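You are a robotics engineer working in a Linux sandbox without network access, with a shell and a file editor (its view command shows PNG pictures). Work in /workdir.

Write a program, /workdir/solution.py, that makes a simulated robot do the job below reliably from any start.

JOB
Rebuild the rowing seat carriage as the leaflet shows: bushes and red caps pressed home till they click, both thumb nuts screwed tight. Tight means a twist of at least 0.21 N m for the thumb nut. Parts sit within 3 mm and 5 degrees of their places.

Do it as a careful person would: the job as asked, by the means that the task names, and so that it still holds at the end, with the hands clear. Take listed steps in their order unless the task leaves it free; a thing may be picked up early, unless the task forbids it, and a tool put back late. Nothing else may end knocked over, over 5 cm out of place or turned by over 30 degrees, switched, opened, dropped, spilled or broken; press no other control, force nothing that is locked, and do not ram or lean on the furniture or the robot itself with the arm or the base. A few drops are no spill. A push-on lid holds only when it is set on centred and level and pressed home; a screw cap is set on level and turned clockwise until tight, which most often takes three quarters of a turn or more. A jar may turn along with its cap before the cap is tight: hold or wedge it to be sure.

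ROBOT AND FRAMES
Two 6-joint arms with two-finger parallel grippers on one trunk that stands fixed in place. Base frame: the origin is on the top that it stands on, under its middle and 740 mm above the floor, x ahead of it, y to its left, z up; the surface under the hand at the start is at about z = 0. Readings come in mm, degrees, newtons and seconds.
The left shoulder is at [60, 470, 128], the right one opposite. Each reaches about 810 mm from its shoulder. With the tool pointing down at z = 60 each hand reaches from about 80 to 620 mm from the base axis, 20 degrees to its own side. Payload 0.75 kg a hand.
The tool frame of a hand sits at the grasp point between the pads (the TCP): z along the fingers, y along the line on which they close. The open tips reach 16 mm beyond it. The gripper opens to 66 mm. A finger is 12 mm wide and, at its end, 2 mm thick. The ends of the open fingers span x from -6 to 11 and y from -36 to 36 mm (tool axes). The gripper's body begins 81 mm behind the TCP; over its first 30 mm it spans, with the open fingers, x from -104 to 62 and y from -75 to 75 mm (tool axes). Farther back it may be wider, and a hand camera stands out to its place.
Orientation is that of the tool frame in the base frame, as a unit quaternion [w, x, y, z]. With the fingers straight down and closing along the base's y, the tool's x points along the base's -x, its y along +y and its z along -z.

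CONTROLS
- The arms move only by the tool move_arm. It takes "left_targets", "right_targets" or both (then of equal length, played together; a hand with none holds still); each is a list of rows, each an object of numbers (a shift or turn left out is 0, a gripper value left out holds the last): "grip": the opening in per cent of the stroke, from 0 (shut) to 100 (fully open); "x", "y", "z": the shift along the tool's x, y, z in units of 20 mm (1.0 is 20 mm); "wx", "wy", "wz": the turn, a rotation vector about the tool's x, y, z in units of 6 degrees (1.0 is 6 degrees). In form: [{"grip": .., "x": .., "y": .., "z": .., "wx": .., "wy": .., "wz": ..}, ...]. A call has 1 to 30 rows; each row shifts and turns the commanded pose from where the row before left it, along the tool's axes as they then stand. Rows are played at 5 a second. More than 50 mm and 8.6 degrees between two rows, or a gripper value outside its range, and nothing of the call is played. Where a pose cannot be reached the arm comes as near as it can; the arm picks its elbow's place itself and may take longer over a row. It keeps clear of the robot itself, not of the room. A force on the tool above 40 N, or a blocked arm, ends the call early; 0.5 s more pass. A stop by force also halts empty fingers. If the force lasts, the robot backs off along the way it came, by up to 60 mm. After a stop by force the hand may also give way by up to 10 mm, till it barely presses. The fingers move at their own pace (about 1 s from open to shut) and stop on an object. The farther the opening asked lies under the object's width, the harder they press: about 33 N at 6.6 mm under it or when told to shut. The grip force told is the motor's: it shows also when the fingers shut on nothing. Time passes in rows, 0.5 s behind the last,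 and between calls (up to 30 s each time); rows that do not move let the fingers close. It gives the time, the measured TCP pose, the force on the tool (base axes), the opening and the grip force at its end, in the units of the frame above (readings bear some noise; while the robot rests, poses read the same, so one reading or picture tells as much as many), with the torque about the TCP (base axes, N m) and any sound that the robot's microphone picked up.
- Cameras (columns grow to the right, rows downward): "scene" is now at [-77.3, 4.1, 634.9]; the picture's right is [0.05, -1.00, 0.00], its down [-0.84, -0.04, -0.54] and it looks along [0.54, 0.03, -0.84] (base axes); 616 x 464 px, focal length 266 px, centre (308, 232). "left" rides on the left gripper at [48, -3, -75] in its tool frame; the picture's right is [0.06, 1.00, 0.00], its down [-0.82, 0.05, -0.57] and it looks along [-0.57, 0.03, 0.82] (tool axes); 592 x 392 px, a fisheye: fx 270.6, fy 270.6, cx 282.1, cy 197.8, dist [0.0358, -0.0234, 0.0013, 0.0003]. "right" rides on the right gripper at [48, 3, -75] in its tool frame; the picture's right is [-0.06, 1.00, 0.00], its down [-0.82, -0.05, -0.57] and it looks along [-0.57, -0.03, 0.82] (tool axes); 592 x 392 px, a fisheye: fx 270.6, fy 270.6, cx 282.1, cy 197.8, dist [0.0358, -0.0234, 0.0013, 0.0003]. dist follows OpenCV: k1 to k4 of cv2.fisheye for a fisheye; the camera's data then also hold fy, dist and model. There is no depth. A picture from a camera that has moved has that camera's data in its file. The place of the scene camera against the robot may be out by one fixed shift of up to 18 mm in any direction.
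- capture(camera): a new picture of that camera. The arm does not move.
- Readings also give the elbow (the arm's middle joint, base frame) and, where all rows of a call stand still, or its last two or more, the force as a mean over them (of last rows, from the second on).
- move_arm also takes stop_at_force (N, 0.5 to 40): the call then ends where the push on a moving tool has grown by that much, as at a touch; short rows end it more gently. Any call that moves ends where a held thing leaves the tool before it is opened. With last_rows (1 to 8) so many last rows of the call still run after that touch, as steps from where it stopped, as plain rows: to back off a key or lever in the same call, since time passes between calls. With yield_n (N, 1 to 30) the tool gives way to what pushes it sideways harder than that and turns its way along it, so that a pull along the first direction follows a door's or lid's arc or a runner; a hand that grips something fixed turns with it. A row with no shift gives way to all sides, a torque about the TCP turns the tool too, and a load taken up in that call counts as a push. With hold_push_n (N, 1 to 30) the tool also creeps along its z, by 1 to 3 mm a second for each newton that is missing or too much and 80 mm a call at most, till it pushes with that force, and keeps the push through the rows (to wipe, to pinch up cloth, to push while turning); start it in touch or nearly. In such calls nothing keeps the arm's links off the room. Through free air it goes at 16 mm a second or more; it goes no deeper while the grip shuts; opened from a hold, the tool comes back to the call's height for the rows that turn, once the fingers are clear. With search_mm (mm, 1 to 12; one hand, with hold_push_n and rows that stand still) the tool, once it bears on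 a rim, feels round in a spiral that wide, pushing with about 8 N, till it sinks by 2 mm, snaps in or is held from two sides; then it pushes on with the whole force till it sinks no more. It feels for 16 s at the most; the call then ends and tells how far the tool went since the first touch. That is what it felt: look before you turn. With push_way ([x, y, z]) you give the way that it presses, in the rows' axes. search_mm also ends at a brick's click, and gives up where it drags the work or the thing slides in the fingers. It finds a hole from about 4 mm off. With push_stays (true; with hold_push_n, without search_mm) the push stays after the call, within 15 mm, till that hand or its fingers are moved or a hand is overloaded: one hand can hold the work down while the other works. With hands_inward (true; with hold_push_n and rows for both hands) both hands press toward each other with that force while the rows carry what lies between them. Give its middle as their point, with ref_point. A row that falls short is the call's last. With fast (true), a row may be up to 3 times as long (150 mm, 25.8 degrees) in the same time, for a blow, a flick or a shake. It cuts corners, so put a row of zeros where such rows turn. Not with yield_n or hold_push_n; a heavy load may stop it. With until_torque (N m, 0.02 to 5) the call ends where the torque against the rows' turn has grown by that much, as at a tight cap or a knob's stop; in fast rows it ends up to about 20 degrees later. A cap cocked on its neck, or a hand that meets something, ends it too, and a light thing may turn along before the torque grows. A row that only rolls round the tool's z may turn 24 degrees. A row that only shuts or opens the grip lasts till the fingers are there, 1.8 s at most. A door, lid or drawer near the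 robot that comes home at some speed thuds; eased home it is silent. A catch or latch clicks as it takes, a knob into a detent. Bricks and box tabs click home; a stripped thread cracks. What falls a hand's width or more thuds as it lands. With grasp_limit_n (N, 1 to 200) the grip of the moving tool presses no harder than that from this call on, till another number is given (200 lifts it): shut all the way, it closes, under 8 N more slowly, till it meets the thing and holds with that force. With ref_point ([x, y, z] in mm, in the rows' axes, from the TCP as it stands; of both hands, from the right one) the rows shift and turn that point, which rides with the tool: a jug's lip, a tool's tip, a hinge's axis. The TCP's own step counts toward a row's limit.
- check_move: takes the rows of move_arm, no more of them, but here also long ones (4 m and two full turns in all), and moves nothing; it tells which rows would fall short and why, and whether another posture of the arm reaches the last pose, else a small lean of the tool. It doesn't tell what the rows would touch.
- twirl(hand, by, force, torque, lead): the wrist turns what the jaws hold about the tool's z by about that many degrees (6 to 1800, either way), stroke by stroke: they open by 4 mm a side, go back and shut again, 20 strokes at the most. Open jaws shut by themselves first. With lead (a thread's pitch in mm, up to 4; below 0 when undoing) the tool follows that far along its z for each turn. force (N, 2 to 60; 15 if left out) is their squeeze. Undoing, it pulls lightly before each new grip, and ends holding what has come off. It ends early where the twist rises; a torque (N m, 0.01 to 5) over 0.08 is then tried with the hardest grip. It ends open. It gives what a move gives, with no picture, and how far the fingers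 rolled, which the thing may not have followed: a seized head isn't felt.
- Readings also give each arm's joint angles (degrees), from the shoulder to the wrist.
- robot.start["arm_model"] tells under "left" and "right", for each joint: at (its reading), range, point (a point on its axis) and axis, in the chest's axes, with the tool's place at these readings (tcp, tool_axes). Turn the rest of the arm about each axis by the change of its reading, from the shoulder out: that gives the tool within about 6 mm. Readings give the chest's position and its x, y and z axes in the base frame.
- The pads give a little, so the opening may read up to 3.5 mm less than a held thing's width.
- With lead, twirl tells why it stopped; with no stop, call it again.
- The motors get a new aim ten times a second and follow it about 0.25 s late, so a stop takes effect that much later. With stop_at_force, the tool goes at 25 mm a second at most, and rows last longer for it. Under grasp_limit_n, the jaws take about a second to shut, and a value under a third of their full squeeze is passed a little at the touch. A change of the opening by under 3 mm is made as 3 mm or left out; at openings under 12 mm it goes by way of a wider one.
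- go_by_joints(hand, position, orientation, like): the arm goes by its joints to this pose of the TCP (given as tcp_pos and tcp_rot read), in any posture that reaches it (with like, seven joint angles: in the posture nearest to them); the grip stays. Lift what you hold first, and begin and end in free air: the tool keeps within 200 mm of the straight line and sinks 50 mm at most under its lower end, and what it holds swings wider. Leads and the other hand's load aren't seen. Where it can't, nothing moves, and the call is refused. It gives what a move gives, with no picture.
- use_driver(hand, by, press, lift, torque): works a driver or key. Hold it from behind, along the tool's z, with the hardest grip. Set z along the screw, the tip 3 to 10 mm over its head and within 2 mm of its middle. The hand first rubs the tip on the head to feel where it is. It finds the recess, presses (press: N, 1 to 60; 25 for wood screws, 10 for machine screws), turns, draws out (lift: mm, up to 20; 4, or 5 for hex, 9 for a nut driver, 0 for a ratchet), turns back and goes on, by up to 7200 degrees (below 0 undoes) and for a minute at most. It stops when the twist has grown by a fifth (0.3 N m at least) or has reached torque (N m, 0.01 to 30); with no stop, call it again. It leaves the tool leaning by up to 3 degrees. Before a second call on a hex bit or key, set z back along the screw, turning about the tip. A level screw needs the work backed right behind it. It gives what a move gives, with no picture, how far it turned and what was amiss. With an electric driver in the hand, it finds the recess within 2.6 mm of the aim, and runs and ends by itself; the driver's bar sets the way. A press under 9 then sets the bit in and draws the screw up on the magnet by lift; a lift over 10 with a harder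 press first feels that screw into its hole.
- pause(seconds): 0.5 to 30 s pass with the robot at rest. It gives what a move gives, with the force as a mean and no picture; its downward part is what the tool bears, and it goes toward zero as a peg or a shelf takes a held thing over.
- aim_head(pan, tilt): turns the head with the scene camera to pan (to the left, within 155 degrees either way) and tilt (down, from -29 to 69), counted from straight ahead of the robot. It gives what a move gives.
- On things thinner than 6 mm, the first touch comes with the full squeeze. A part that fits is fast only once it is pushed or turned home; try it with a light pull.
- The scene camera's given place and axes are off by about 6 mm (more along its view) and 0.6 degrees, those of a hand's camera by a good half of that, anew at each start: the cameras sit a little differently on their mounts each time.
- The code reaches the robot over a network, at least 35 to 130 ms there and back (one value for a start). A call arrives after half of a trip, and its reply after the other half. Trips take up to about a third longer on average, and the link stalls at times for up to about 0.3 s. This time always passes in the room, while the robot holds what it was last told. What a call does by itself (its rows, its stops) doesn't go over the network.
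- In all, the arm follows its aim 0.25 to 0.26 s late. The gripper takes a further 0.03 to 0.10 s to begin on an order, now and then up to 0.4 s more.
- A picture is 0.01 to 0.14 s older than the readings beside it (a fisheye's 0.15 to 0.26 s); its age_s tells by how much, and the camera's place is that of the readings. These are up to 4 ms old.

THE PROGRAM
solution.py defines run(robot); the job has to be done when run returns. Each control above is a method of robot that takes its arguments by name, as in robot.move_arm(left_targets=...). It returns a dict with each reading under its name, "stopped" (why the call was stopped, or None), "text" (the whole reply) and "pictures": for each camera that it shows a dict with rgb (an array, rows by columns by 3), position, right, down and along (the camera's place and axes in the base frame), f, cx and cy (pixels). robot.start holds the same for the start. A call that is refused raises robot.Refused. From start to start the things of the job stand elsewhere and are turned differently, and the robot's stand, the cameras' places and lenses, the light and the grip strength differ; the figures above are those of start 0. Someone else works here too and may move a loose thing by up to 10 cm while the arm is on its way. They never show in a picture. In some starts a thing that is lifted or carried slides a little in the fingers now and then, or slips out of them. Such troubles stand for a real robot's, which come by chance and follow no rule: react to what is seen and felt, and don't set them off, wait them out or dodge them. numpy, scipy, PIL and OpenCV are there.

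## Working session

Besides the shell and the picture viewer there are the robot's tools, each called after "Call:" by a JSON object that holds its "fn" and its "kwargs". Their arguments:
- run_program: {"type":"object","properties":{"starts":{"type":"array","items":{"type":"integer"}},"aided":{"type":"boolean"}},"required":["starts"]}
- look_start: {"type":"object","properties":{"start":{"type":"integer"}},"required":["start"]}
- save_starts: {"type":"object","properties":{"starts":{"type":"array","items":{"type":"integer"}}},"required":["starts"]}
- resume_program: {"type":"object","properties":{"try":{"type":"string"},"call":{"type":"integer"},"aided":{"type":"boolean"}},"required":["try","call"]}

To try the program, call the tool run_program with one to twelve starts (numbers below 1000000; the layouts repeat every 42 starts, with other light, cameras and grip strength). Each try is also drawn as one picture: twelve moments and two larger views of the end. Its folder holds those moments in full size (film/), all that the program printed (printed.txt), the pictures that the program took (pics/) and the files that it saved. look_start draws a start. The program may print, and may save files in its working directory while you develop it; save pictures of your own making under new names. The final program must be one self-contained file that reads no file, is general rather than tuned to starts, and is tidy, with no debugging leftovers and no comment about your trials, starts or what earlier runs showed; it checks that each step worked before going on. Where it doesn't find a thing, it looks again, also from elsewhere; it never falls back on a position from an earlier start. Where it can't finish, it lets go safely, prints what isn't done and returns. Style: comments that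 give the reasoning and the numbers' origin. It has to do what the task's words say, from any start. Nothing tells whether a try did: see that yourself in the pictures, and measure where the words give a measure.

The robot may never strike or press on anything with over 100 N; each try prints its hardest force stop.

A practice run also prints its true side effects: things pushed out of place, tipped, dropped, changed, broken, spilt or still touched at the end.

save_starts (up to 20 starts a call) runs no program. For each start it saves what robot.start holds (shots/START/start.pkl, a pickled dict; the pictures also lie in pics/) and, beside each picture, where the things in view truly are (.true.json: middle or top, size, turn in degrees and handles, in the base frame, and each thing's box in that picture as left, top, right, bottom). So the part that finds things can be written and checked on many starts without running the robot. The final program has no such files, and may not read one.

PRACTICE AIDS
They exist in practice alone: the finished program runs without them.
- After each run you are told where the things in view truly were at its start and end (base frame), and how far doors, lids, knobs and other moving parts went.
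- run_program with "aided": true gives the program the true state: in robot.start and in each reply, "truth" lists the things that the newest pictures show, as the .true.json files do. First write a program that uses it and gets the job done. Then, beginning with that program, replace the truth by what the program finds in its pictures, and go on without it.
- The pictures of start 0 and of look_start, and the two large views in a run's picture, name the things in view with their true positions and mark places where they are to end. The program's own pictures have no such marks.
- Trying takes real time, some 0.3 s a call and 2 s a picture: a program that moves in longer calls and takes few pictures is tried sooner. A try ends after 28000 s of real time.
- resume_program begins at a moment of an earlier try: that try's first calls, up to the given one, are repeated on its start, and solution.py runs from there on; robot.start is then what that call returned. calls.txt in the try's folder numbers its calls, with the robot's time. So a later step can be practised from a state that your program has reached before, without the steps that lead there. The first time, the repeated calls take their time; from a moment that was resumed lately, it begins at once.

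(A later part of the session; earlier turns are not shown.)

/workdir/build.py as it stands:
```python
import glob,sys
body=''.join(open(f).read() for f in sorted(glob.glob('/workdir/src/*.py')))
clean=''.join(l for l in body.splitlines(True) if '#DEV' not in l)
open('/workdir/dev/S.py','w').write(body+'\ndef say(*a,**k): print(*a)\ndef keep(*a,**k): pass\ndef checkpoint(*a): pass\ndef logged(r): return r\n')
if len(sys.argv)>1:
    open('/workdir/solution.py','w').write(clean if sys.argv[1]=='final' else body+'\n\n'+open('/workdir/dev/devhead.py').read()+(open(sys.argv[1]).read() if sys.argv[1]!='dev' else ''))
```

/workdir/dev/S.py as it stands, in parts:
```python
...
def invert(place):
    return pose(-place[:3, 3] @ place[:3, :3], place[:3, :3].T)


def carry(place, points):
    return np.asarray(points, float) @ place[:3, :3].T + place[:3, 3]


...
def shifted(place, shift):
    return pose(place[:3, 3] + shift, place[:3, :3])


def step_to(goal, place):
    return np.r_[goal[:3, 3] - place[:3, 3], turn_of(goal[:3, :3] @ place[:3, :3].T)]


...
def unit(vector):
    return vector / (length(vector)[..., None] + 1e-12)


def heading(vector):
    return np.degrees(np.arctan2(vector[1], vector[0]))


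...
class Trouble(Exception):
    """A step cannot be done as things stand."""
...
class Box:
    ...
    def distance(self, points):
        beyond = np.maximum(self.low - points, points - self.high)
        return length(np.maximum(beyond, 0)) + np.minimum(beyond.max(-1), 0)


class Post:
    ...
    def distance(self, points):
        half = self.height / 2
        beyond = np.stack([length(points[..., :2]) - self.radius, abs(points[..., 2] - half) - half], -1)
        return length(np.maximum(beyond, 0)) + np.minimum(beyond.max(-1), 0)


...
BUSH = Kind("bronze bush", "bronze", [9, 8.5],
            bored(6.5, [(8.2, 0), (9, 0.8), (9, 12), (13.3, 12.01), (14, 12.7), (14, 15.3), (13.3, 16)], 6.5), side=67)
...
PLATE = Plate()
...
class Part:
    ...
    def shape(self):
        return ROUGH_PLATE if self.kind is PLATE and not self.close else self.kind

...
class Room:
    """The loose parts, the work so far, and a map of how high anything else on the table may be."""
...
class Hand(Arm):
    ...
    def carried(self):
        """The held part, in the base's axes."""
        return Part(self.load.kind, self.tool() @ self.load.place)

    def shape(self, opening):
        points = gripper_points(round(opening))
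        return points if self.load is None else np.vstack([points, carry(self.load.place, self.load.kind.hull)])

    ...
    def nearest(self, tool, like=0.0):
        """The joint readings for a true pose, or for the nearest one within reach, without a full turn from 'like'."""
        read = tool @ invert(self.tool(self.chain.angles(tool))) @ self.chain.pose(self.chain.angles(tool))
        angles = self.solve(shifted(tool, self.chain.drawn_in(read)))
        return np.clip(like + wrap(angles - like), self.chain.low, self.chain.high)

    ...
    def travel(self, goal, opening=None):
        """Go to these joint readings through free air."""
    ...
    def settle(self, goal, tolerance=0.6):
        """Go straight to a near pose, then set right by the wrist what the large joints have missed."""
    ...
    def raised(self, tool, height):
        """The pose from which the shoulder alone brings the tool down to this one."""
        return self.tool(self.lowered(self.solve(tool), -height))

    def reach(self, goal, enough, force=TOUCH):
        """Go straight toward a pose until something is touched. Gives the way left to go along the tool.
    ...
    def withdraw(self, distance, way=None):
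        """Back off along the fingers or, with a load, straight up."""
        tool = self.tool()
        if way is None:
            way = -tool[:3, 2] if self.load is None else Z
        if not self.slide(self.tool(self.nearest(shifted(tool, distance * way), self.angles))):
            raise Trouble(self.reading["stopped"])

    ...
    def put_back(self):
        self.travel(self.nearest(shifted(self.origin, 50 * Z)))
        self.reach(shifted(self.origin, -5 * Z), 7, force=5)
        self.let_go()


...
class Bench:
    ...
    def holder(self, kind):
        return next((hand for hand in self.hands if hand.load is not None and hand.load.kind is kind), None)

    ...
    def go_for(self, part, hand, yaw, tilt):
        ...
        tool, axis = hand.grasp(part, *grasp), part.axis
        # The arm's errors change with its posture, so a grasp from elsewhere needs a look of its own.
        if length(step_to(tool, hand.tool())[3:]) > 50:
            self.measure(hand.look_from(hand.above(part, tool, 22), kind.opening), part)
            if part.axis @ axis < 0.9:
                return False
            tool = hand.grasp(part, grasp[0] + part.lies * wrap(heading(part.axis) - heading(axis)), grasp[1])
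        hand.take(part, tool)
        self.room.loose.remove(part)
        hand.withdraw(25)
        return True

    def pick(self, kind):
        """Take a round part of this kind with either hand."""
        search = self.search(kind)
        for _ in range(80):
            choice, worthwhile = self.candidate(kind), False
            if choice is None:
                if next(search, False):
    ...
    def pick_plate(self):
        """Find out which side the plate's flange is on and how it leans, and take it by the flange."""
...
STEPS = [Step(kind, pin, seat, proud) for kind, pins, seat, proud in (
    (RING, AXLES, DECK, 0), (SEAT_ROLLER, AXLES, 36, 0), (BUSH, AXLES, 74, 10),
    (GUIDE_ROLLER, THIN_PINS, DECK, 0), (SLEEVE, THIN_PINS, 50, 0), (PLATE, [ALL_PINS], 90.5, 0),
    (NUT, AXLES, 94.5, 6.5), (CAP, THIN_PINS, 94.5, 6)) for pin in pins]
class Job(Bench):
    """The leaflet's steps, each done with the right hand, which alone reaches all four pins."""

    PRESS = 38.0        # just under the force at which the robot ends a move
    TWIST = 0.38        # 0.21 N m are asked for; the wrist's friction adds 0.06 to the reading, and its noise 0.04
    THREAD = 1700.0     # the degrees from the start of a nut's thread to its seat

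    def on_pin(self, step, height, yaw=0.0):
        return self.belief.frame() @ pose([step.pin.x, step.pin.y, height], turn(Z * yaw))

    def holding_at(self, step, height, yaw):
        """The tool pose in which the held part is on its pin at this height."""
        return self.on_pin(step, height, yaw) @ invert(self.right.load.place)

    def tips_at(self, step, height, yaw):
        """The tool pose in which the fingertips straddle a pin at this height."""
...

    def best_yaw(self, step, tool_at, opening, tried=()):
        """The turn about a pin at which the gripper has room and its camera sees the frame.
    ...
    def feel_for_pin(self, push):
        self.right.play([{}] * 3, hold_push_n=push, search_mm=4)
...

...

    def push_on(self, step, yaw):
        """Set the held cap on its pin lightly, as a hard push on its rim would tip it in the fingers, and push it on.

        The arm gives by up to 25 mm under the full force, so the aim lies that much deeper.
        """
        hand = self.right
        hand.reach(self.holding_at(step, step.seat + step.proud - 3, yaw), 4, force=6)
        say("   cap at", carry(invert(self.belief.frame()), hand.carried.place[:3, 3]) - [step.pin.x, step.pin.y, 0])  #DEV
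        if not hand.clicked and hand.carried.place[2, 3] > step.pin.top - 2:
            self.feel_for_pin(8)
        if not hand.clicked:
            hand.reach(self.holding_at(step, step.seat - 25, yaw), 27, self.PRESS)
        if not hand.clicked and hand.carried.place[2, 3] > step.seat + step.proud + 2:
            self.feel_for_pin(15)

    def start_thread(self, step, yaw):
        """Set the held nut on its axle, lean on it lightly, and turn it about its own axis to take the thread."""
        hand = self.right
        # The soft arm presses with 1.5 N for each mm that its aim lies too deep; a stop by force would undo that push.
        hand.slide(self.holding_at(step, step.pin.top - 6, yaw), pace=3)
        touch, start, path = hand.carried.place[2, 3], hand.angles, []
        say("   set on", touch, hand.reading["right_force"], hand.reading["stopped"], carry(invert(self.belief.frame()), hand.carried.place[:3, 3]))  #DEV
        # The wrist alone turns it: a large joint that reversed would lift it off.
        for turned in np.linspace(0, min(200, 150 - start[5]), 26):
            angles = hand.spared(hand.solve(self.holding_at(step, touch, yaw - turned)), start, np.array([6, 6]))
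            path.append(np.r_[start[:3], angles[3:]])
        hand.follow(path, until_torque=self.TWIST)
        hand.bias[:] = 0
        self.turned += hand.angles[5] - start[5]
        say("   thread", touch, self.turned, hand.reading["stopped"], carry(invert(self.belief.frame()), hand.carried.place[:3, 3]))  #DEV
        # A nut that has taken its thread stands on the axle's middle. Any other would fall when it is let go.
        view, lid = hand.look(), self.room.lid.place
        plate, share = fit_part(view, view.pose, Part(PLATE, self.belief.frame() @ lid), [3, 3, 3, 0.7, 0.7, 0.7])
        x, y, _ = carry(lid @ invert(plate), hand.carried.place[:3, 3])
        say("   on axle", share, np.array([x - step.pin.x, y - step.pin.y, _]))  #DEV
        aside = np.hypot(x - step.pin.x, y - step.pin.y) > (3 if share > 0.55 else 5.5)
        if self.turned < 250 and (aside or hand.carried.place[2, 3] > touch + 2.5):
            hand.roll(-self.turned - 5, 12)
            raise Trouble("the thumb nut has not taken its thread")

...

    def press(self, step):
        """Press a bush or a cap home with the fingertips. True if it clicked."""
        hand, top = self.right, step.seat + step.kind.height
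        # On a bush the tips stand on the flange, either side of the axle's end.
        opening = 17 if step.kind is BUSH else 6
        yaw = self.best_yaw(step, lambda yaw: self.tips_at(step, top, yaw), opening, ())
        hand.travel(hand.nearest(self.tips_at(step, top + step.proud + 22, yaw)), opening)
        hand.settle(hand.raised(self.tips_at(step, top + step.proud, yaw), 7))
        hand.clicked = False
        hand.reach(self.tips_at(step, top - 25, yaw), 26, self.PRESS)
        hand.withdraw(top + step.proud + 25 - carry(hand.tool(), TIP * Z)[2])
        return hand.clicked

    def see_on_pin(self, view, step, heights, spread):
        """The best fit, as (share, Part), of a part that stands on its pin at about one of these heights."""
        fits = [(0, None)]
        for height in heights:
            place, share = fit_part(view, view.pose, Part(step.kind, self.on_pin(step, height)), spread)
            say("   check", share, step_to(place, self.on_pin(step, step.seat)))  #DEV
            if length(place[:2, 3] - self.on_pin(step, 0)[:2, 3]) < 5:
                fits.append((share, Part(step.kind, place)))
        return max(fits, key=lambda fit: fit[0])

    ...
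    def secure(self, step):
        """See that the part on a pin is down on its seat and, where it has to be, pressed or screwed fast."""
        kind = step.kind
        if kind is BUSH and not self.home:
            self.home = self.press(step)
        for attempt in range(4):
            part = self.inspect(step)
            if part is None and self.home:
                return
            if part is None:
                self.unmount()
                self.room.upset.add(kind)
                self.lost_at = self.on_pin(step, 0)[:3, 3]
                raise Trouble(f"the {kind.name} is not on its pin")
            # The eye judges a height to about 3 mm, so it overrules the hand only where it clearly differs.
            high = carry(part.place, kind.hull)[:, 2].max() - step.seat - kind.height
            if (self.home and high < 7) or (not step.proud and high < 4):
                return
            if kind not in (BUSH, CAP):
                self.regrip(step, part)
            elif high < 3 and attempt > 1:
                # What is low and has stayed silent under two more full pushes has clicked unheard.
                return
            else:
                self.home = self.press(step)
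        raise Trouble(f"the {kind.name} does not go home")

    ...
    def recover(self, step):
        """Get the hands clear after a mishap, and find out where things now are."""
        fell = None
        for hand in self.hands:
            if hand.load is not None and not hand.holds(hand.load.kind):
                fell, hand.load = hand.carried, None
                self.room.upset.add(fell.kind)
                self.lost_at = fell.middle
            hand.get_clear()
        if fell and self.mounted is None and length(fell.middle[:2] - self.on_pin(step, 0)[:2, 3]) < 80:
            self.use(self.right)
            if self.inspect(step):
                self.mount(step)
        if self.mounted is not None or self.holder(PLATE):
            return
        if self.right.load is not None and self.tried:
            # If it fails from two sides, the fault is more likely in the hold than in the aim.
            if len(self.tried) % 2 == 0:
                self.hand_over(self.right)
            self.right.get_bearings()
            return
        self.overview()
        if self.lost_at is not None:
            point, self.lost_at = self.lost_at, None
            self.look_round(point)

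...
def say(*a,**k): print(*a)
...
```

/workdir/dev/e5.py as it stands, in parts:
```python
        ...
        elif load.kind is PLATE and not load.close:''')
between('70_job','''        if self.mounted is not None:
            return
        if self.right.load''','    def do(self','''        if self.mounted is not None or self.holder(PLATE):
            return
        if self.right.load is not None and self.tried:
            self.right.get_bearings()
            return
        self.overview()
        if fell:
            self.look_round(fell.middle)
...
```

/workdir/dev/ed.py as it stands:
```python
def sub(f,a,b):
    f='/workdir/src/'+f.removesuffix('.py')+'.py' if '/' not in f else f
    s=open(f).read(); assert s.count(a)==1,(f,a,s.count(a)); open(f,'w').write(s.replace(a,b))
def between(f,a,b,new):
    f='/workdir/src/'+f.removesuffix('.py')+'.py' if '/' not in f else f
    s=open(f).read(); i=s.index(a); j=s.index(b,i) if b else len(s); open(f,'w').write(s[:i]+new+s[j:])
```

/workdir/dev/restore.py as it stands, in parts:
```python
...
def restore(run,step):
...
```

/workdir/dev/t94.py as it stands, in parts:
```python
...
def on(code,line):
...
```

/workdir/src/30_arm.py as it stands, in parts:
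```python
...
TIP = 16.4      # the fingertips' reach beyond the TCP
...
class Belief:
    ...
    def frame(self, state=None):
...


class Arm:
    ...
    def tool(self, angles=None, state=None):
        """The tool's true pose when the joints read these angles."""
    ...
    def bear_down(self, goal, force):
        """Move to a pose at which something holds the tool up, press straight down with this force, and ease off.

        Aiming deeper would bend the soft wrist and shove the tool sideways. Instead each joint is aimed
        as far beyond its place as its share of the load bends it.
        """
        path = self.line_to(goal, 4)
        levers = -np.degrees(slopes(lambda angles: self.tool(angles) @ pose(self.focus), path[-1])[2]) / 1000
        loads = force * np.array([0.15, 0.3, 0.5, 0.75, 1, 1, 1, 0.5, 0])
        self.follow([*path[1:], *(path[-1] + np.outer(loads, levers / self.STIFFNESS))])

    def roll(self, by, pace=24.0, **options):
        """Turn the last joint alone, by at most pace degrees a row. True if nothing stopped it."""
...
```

```bash
cd /workdir/dev; python3 - <<'E'
from ed import *
sub('30_arm',"[0.15, 0.3, 0.5, 0.75, 1, 1, 1, 0.5, 0])","[0.15, 0.3, 0.5, 0.75, 1, 1, 1, 0.5, 0.15])")
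sub('30_arm','''(path[-1] + np.outer(loads, levers / self.STIFFNESS))])
''','''(path[-1] + np.outer(loads, levers / self.STIFFNESS))])
        say("   bear", force, self.clicked, self.reading[self.hand + "_force"], (self.reading["stopped"] or "")[:70], step_to(goal, self.tool()))  #DEV
''')
sub('70_job','''        self.room.loose.remove(part)
        hand.withdraw(50)
''','''        self.room.loose.remove(part)
        # A corner that lies against one of the robot's feet would catch on it, so the plate is drawn away as it rises.
        away = sum((part.middle - place[:3, 3]) * [1, 1, 0] for place, shape in Room.BODY
                   if shape.distance(carry(invert(place) @ part.place, PLATE.hull)).min() < 15)
        hand.withdraw(50, Z + 0.6 * unit(away + 0 * Z))
        say("   lifted", away, hand.width, hand.reading["right_force"])  #DEV
        # Flat between the pads, the flange reads 0.2 to 0.5 mm thinner than it is.
        if hand.width > PLATE.thickness + 0.2:
            raise Trouble("the side plate has twisted in the fingers")
''')
sub('70_job','''    PRESS = 38.0        # just under the force at which the robot ends a move
''','''    PUSHES = 29.0, 35.0, 50.0   # caps click at 10 to 26 N, bushes at up to 32; the robot's limit cuts the last short
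''')
between('70_job','    def push_on(','    def start_thread(','''    def push_on(self, step, yaw):
        """Set the held cap on its pin lightly, as a hard push on its rim would tip it in the fingers, and push it on.

        These pushes stay under the robot's limit, at which it might back off and take the cap along.
        """
        hand = self.right

        def on_rim():
            return not hand.clicked and hand.carried.place[2, 3] > step.pin.top - 2

        hand.reach(self.holding_at(step, step.seat + step.proud - 3, yaw), 4, force=6)
        say("   cap at", carry(invert(self.belief.frame()), hand.carried.place[:3, 3]) - [step.pin.x, step.pin.y, 0])  #DEV
        for force in (10, 26, 29):
            if on_rim():
                self.feel_for_pin(8)
            if not hand.clicked:
                hand.bear_down(shifted(hand.tool(), (step.seat - hand.carried.place[2, 3]) * Z), force)
        if on_rim():
            raise Trouble("the push cap does not go over its pin")

''')
between('70_job','    def press(','    def see_on_pin(','''    def press(self, step, tried):
        """Press a bush or a cap home with the fingertips, from a side not yet tried. True if it clicked."""
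        hand, top = self.right, step.seat + step.kind.height
        # On a bush the tips stand on the flange, either side of the axle's end.
        opening = 17 if step.kind is BUSH else 6
        yaw = self.best_yaw(step, lambda yaw: self.tips_at(step, top, yaw), opening, tried)
        hand.travel(hand.nearest(self.tips_at(step, top + step.proud + 22, yaw)), opening)
        tried.append(heading(-hand.tool()[:3, 0]))
        hand.settle(hand.raised(self.tips_at(step, top + step.proud, yaw), 7))
        hand.clicked = False
        for force in self.PUSHES:
            if not hand.clicked:
                hand.bear_down(self.tips_at(step, top, yaw), force)
        hand.withdraw(top + step.proud + 25 - carry(hand.tool(), TIP * Z)[2])
        return hand.clicked

''')
sub('70_job','''        kind = step.kind
        if kind is BUSH and not self.home:
            self.home = self.press(step)
        for attempt in range(4):
''','''        kind, pressed = step.kind, []
        if kind is BUSH and not self.home:
            self.home = self.press(step, pressed)
        for _ in range(5):
''')
sub('70_job','''            elif high < 3 and attempt > 1:
                # What is low and has stayed silent under two more full pushes has clicked unheard.
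                return
            else:
                self.home = self.press(step)
''','''            elif high < 3 and len(pressed) > 3:
                # What is low and has stayed silent under the hardest pushes from four sides has clicked unheard.
                return
            else:
                self.home = self.press(step, pressed)
''')
sub('70_job','''        if self.mounted is not None or self.holder(PLATE):
            return
        if self.right.load is not None and self.tried:
''','''        if self.mounted is not None:
            return
        if self.holder(PLATE):
            # A plate that does not hang as it should, or has failed three times, is taken anew.
            if self.right.load.close and len(self.tried) % 3:
                return
            self.right.put_back()
        elif self.right.load is not None and self.tried:
''')
E
cd ..; grep -n "PRESS" src/*; python3 build.py dev; cd dev; cat t60.py | head -40; cat t94.py | head -80
```

```text
from replay import *
import S; S.say=lambda *a:print(*a)
R=Replay('020_start14',int(sys.argv[1]))
try: run(R)
except End: print('end',R.n)
"""Stand-in robot: ideal moves, logged pictures, random mishaps. Exercises the rare paths."""
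import sys,time,traceback,random
from restore import *
from scipy.spatial.transform import Rotation as Rot
seen=set(); M=sys.monitoring; M.use_tool_id(1,'c')
def on(code,line):
    if code.co_filename.endswith('S.py'): seen.add(line)
    return M.DISABLE
M.register_callback(1,M.events.LINE,on); M.set_events(1,M.events.LINE)
class Fake:
    class Refused(Exception): pass
    def __init__(s,R,job):
        s.L,s.n,s.job,s.calls=R.L,R.n,job,0
        s.cmd={h.hand:h.command for h in job.hands}; s.w={h.hand:h.width for h in job.hands}; s.base=dict(job.right.reading)
    def reply(s,hand,stop=None):
        s.calls+=1
        if s.calls>LIM: raise End()
        h=getattr(s.job,hand); a=h.chain.angles(s.cmd[hand]); p=h.chain.pose(a+h.trailing(a)); x,y,z,w=Rot.from_matrix(p[:3,:3]).as_quat()
        return dict(s.base,**{hand+'_tcp_pos':p[:3,3].tolist(),hand+'_tcp_rot':[w,x,y,z],hand+'_width':s.w[hand],hand+'_torque':[0,0,random.choice([0,.5,.5])],
          'stopped':stop,'text':'heard: a click' if random.random()<.05 else ''})
    def move_arm(s,**k):
        hand='left' if 'left_targets' in k else 'right'
        assert 1<=len(k[hand+'_targets'])<=30
        for r in k[hand+'_targets']:
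            v=np.array([r.get(a,0) for a in('x','y','z','wx','wy','wz')]); assert np.isfinite(v).all()
            s.cmd[hand]=s.cmd[hand]@pose(v[:3]*20,turn(v[3:]*6))
            if 'grip' in r: s.w[hand]=r['grip']*.66 or (KIND.widths[1]-2 if random.random()<.85 else 0)
        q=random.random()
        if q<.01: s.w[hand]=0; return s.reply(hand,'the held thing left the tool')
        if q<.02: raise s.Refused('x')
        return s.reply(hand,'the torque grew' if 'until_torque' in k and q<.3 else None)
    def go_by_joints(s,hand,position,orientation,like):
        w,x,y,z=orientation; s.cmd[hand]=pose(position,Rot.from_quat([x,y,z,w]).as_matrix()); return s.reply(hand)
    def capture(s,camera):
        C=[(i,x[2]) for i,x in enumerate(s.L) if x[0]=='capture' and x[1]['camera']==camera]
        if camera=='scene': return min(C,key=lambda c:abs(c[0]-s.n))[1]
        h=getattr(s.job,camera); cam=h.chain.pose(h.angles)@h.stated_mount
        def far(c): p=c[1]['pictures'][camera]; return length(np.array(p['position'])-cam[:3,3])+200*length(np.array(p['right'])-cam[:3,0])+.2*abs(c[0]-s.n)
        p=dict(min(C,key=far)[1]['pictures'][camera],position=cam[:3,3],right=cam[:3,0],down=cam[:3,1],along=cam[:3,2]); return dict(pictures={camera:p})
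LIM=110
for step in map(int,sys.argv[2:]):
    random.seed(step); job,R=restore(sys.argv[1],step); f=Fake(R,job); KIND=STEPS[step].kind
    job.robot=f
    for h in job.hands: h.robot=f
    job.mishaps=(Trouble,f.Refused); tr=[]
    S.say=lambda *a: tr.append(str(a[1])[:34]) if a[0]=='TROUBLE' else None
    t=time.time()
    try:
        try: job.do(STEPS[step]); tr.append('done')
        except (End,Trouble): pass
        f.calls=LIM-30; job.finish()
    except End: pass
    except Exception: traceback.print_exc()
    print(step,round(time.time()-t),tr,flush=True)
pickle.dump(seen,open(f'/workdir/tmp/seen_{sys.argv[1]}.pkl','wb'))
```

```bash
cd /workdir/dev; python3 - <<'E'
from ed import *
sub('70_job','''        away = sum((part.middle - place[:3, 3]) * [1, 1, 0] for place, shape in Room.BODY
                   if shape.distance(carry(invert(place) @ part.place, PLATE.hull)).min() < 15)
        hand.withdraw(50, Z + 0.6 * unit(away + 0 * Z))
''','''        away = sum((part.middle - place[:3, 3]) * [1, 1, 0]
                   * (shape.distance(carry(invert(place) @ part.place, PLATE.hull)).min() < 15)
                   for place, shape in Room.BODY)
        hand.withdraw(50, Z + 0.6 * unit(away))
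''')
E
cd ..; python3 build.py dev; cd dev; timeout 550 python3 t94.py 027_start63 4 5 10 13 14 2>&1 | tail -30
```

```text
4 19 ['the fingers missed the bronze bush', 'the frame is not seen where it was', 'the bronze bush does not go home', 'the held thing left the tool']
5 25 ['x', 'the fingers missed the bronze bush', 'done']
10 19 ['x', 'the side plate is no longer where ', 'the side plate is no longer where ', 'the side plate is no longer where ', 'the side plate is no longer where ', 'the side plate is no longer where ', 'the side plate is no longer where ', 'the side plate is no longer where ', 'the side plate is no longer where ', 'the side plate is no longer where ']
13 1 ['done']
14 14 ['the frame is not seen where it was', "the right hand's camera does not f", "the right hand's camera does not f", "the right hand's camera does not f", "the right hand's camera does not f", "the right hand's camera does not f", "the right hand's camera does not f", "the right hand's camera does not f", "the right hand's camera does not f", "the right hand's camera does not f"]
```

```bash
cd /workdir/dev; cat restore.py; cat > t98.py <<'E'
from restore import *
import traceback
# replay the logged plate pick until the first differing call, then look at the rows
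for run in ('027_start48','027_start63'):
    job,R=restore(run,10)
    S.say=lambda *a: print('   ',*a)
    orig=job.right.withdraw
    def w(d,way=None): print('WITHDRAW',d,way); return orig(d,way)
    job.right.withdraw=w
    try: job.pick_plate()
    except Trouble as e:
        print('Trouble',e); job.mounted,job.tried,job.lost_at=None,[],None
        try: job.recover(STEPS[10])
        except BaseException as e: traceback.print_exc(limit=-2)
    except End: print('end')
E
timeout 500 python3 t98.py 2>&1 | cut -c1-200
```

```text
from replay import *
import pickle,S
S.say=lambda *a:None; S.keep=lambda *a,**k:None
def states(run):
    f=open(f'/workdir/runs/{run}/states.pkl','rb'); out={}
    while True:
        try: d,n,s=pickle.load(f); out[d]=(n,s)
        except EOFError: return out
def restore(run,step):
    n,s=states(run)[step]; R=Replay(run); R.n=n; job=Job(R); b=job.belief; r=job.room
    b.mean,b.cov=s['mean'].copy(),s['cov'].copy(); K={k.name:k for k in KINDS+[PLATE]}
    r.fitted=[Part(K[k],p,sc,c) for k,p,sc,c in s['fitted']]
    # the first scene picture gives the table's edges
    i=next(i for i,x in enumerate(R.L) if x[0]=='capture' and x[1]['camera']=='scene')
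    v=View(R.L[i][2]['pictures']['scene']); fitted=r.fitted; r.fitted=[]; job.study(v); r.fitted=fitted
    r.loose=[Part(K[k],p,sc,c) for k,p,sc,c in s['loose']]; r.upset={K[k] for k in s['upset']}
    r.heights=s['heights'].astype(float); r.carve(v,0)
    for h,d in zip(job.hands,s['hands']):
        for k,x in d.items(): setattr(h,k,x)
    return job,R
Traceback (most recent call last):
  File "/workdir/dev/t98.py", line 10, in <module>
    try: job.pick_plate()
         ~~~~~~~~~~~~~~^^
  File "/workdir/dev/S.py", line 1988, in pick_plate
    raise Trouble("the side plate has twisted in the fingers")
S.Trouble: the side plate has twisted in the fingers

During handling of the above exception, another exception occurred:

Traceback (most recent call last):
  File "/workdir/dev/S.py", line 591, in play
    self.note(self.robot.move_arm(**{self.hand + "_targets": rows[first:first + 30]}, **options))
              ~~~~~~~~~~~~~~~~~~~^^^^^^^^^^^^^^^^^^^^^^^^^^^^^^^^^^^^^^^^^^^^^^^^^^^^^^^^^^^^^^^
  File "/workdir/dev/replay.py", line 46, in g
    if s.n>=len(s.L) or s.n>s.stop or s.L[s.n][0]!=n: s.n-=1; s.asked=n,k; raise End()
                                                                           ^^^^^^^^^^^
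replay.End
       plate 0.949685534591195 [ 245.13 -409.1     7.69] [-0.66  1.02 57.29] 51.891454036874684
       sees side plate [ 245.13 -409.1     7.69] 1 1.00;
    candidate plate 0.35846114725193545 -90 0
       near 0.7168141592920354 [-3.96 -2.6   1.49  1.22 -0.35  0.55]
       settle [ 0.87 -1.19  0.53] [ 0.8   0.44 -0.9 ]
       reach [ 0.01 -1.26  0.98] [ 1.5  -0.77 -0.61] [0.1, 0.7, 6.0] 
       grip 3.6 30.4 [-0.2, 1.0, 9.0]
WITHDRAW 50 [0.57 0.18 1.  ]
       lifted [181.1   58.07   0.  ] 5.0 [0.3, -1.3, -6.4]
Trouble the side plate has twisted in the fingers
WITHDRAW 30 None
    loose side plate [ 488. -420.] 0 1.00; spacer ring [178. 275.] 0 1.00; spacer sleeve [464. 114.] 0 0.99; thumb nut [ 194. -326.] 0 0.98; spacer ring [142. -70.] 0 0.98; push cap [ 342. -260.] 0 0.
       plate 0.9155844155844156 [ 487.02 -413.63   19.58] [ 0.31 -6.99 56.87] -106.35164709975648
       sees side plate [ 487.02 -413.63   19.58] 7 1.00;
    candidate plate 0.04564476197503367 90 0
       near 0.8307692307692308 [ 0.17  0.93  1.77  0.87 -0.1   0.11]
       settle [-5.96 -3.43  0.2 ] [ 0.52 -0.34  0.09]
       settle [-1.67 -0.33  1.61] [ 1.34 -1.29  0.15]
       settle [-1.14 -0.52  2.12] [ 1.21 -1.28  0.14]
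       reach [-0.05  0.85  0.56] [ 0.78 -1.56  0.08] [0.4, -1.7, 0.6] 
       grip 3.7 33.0 [0.8, -0.1, 4.2]
WITHDRAW 50 [0. 0. 1.]
       lifted [0. 0. 0.] 3.7 [0.5, 0.2, -4.7]
```

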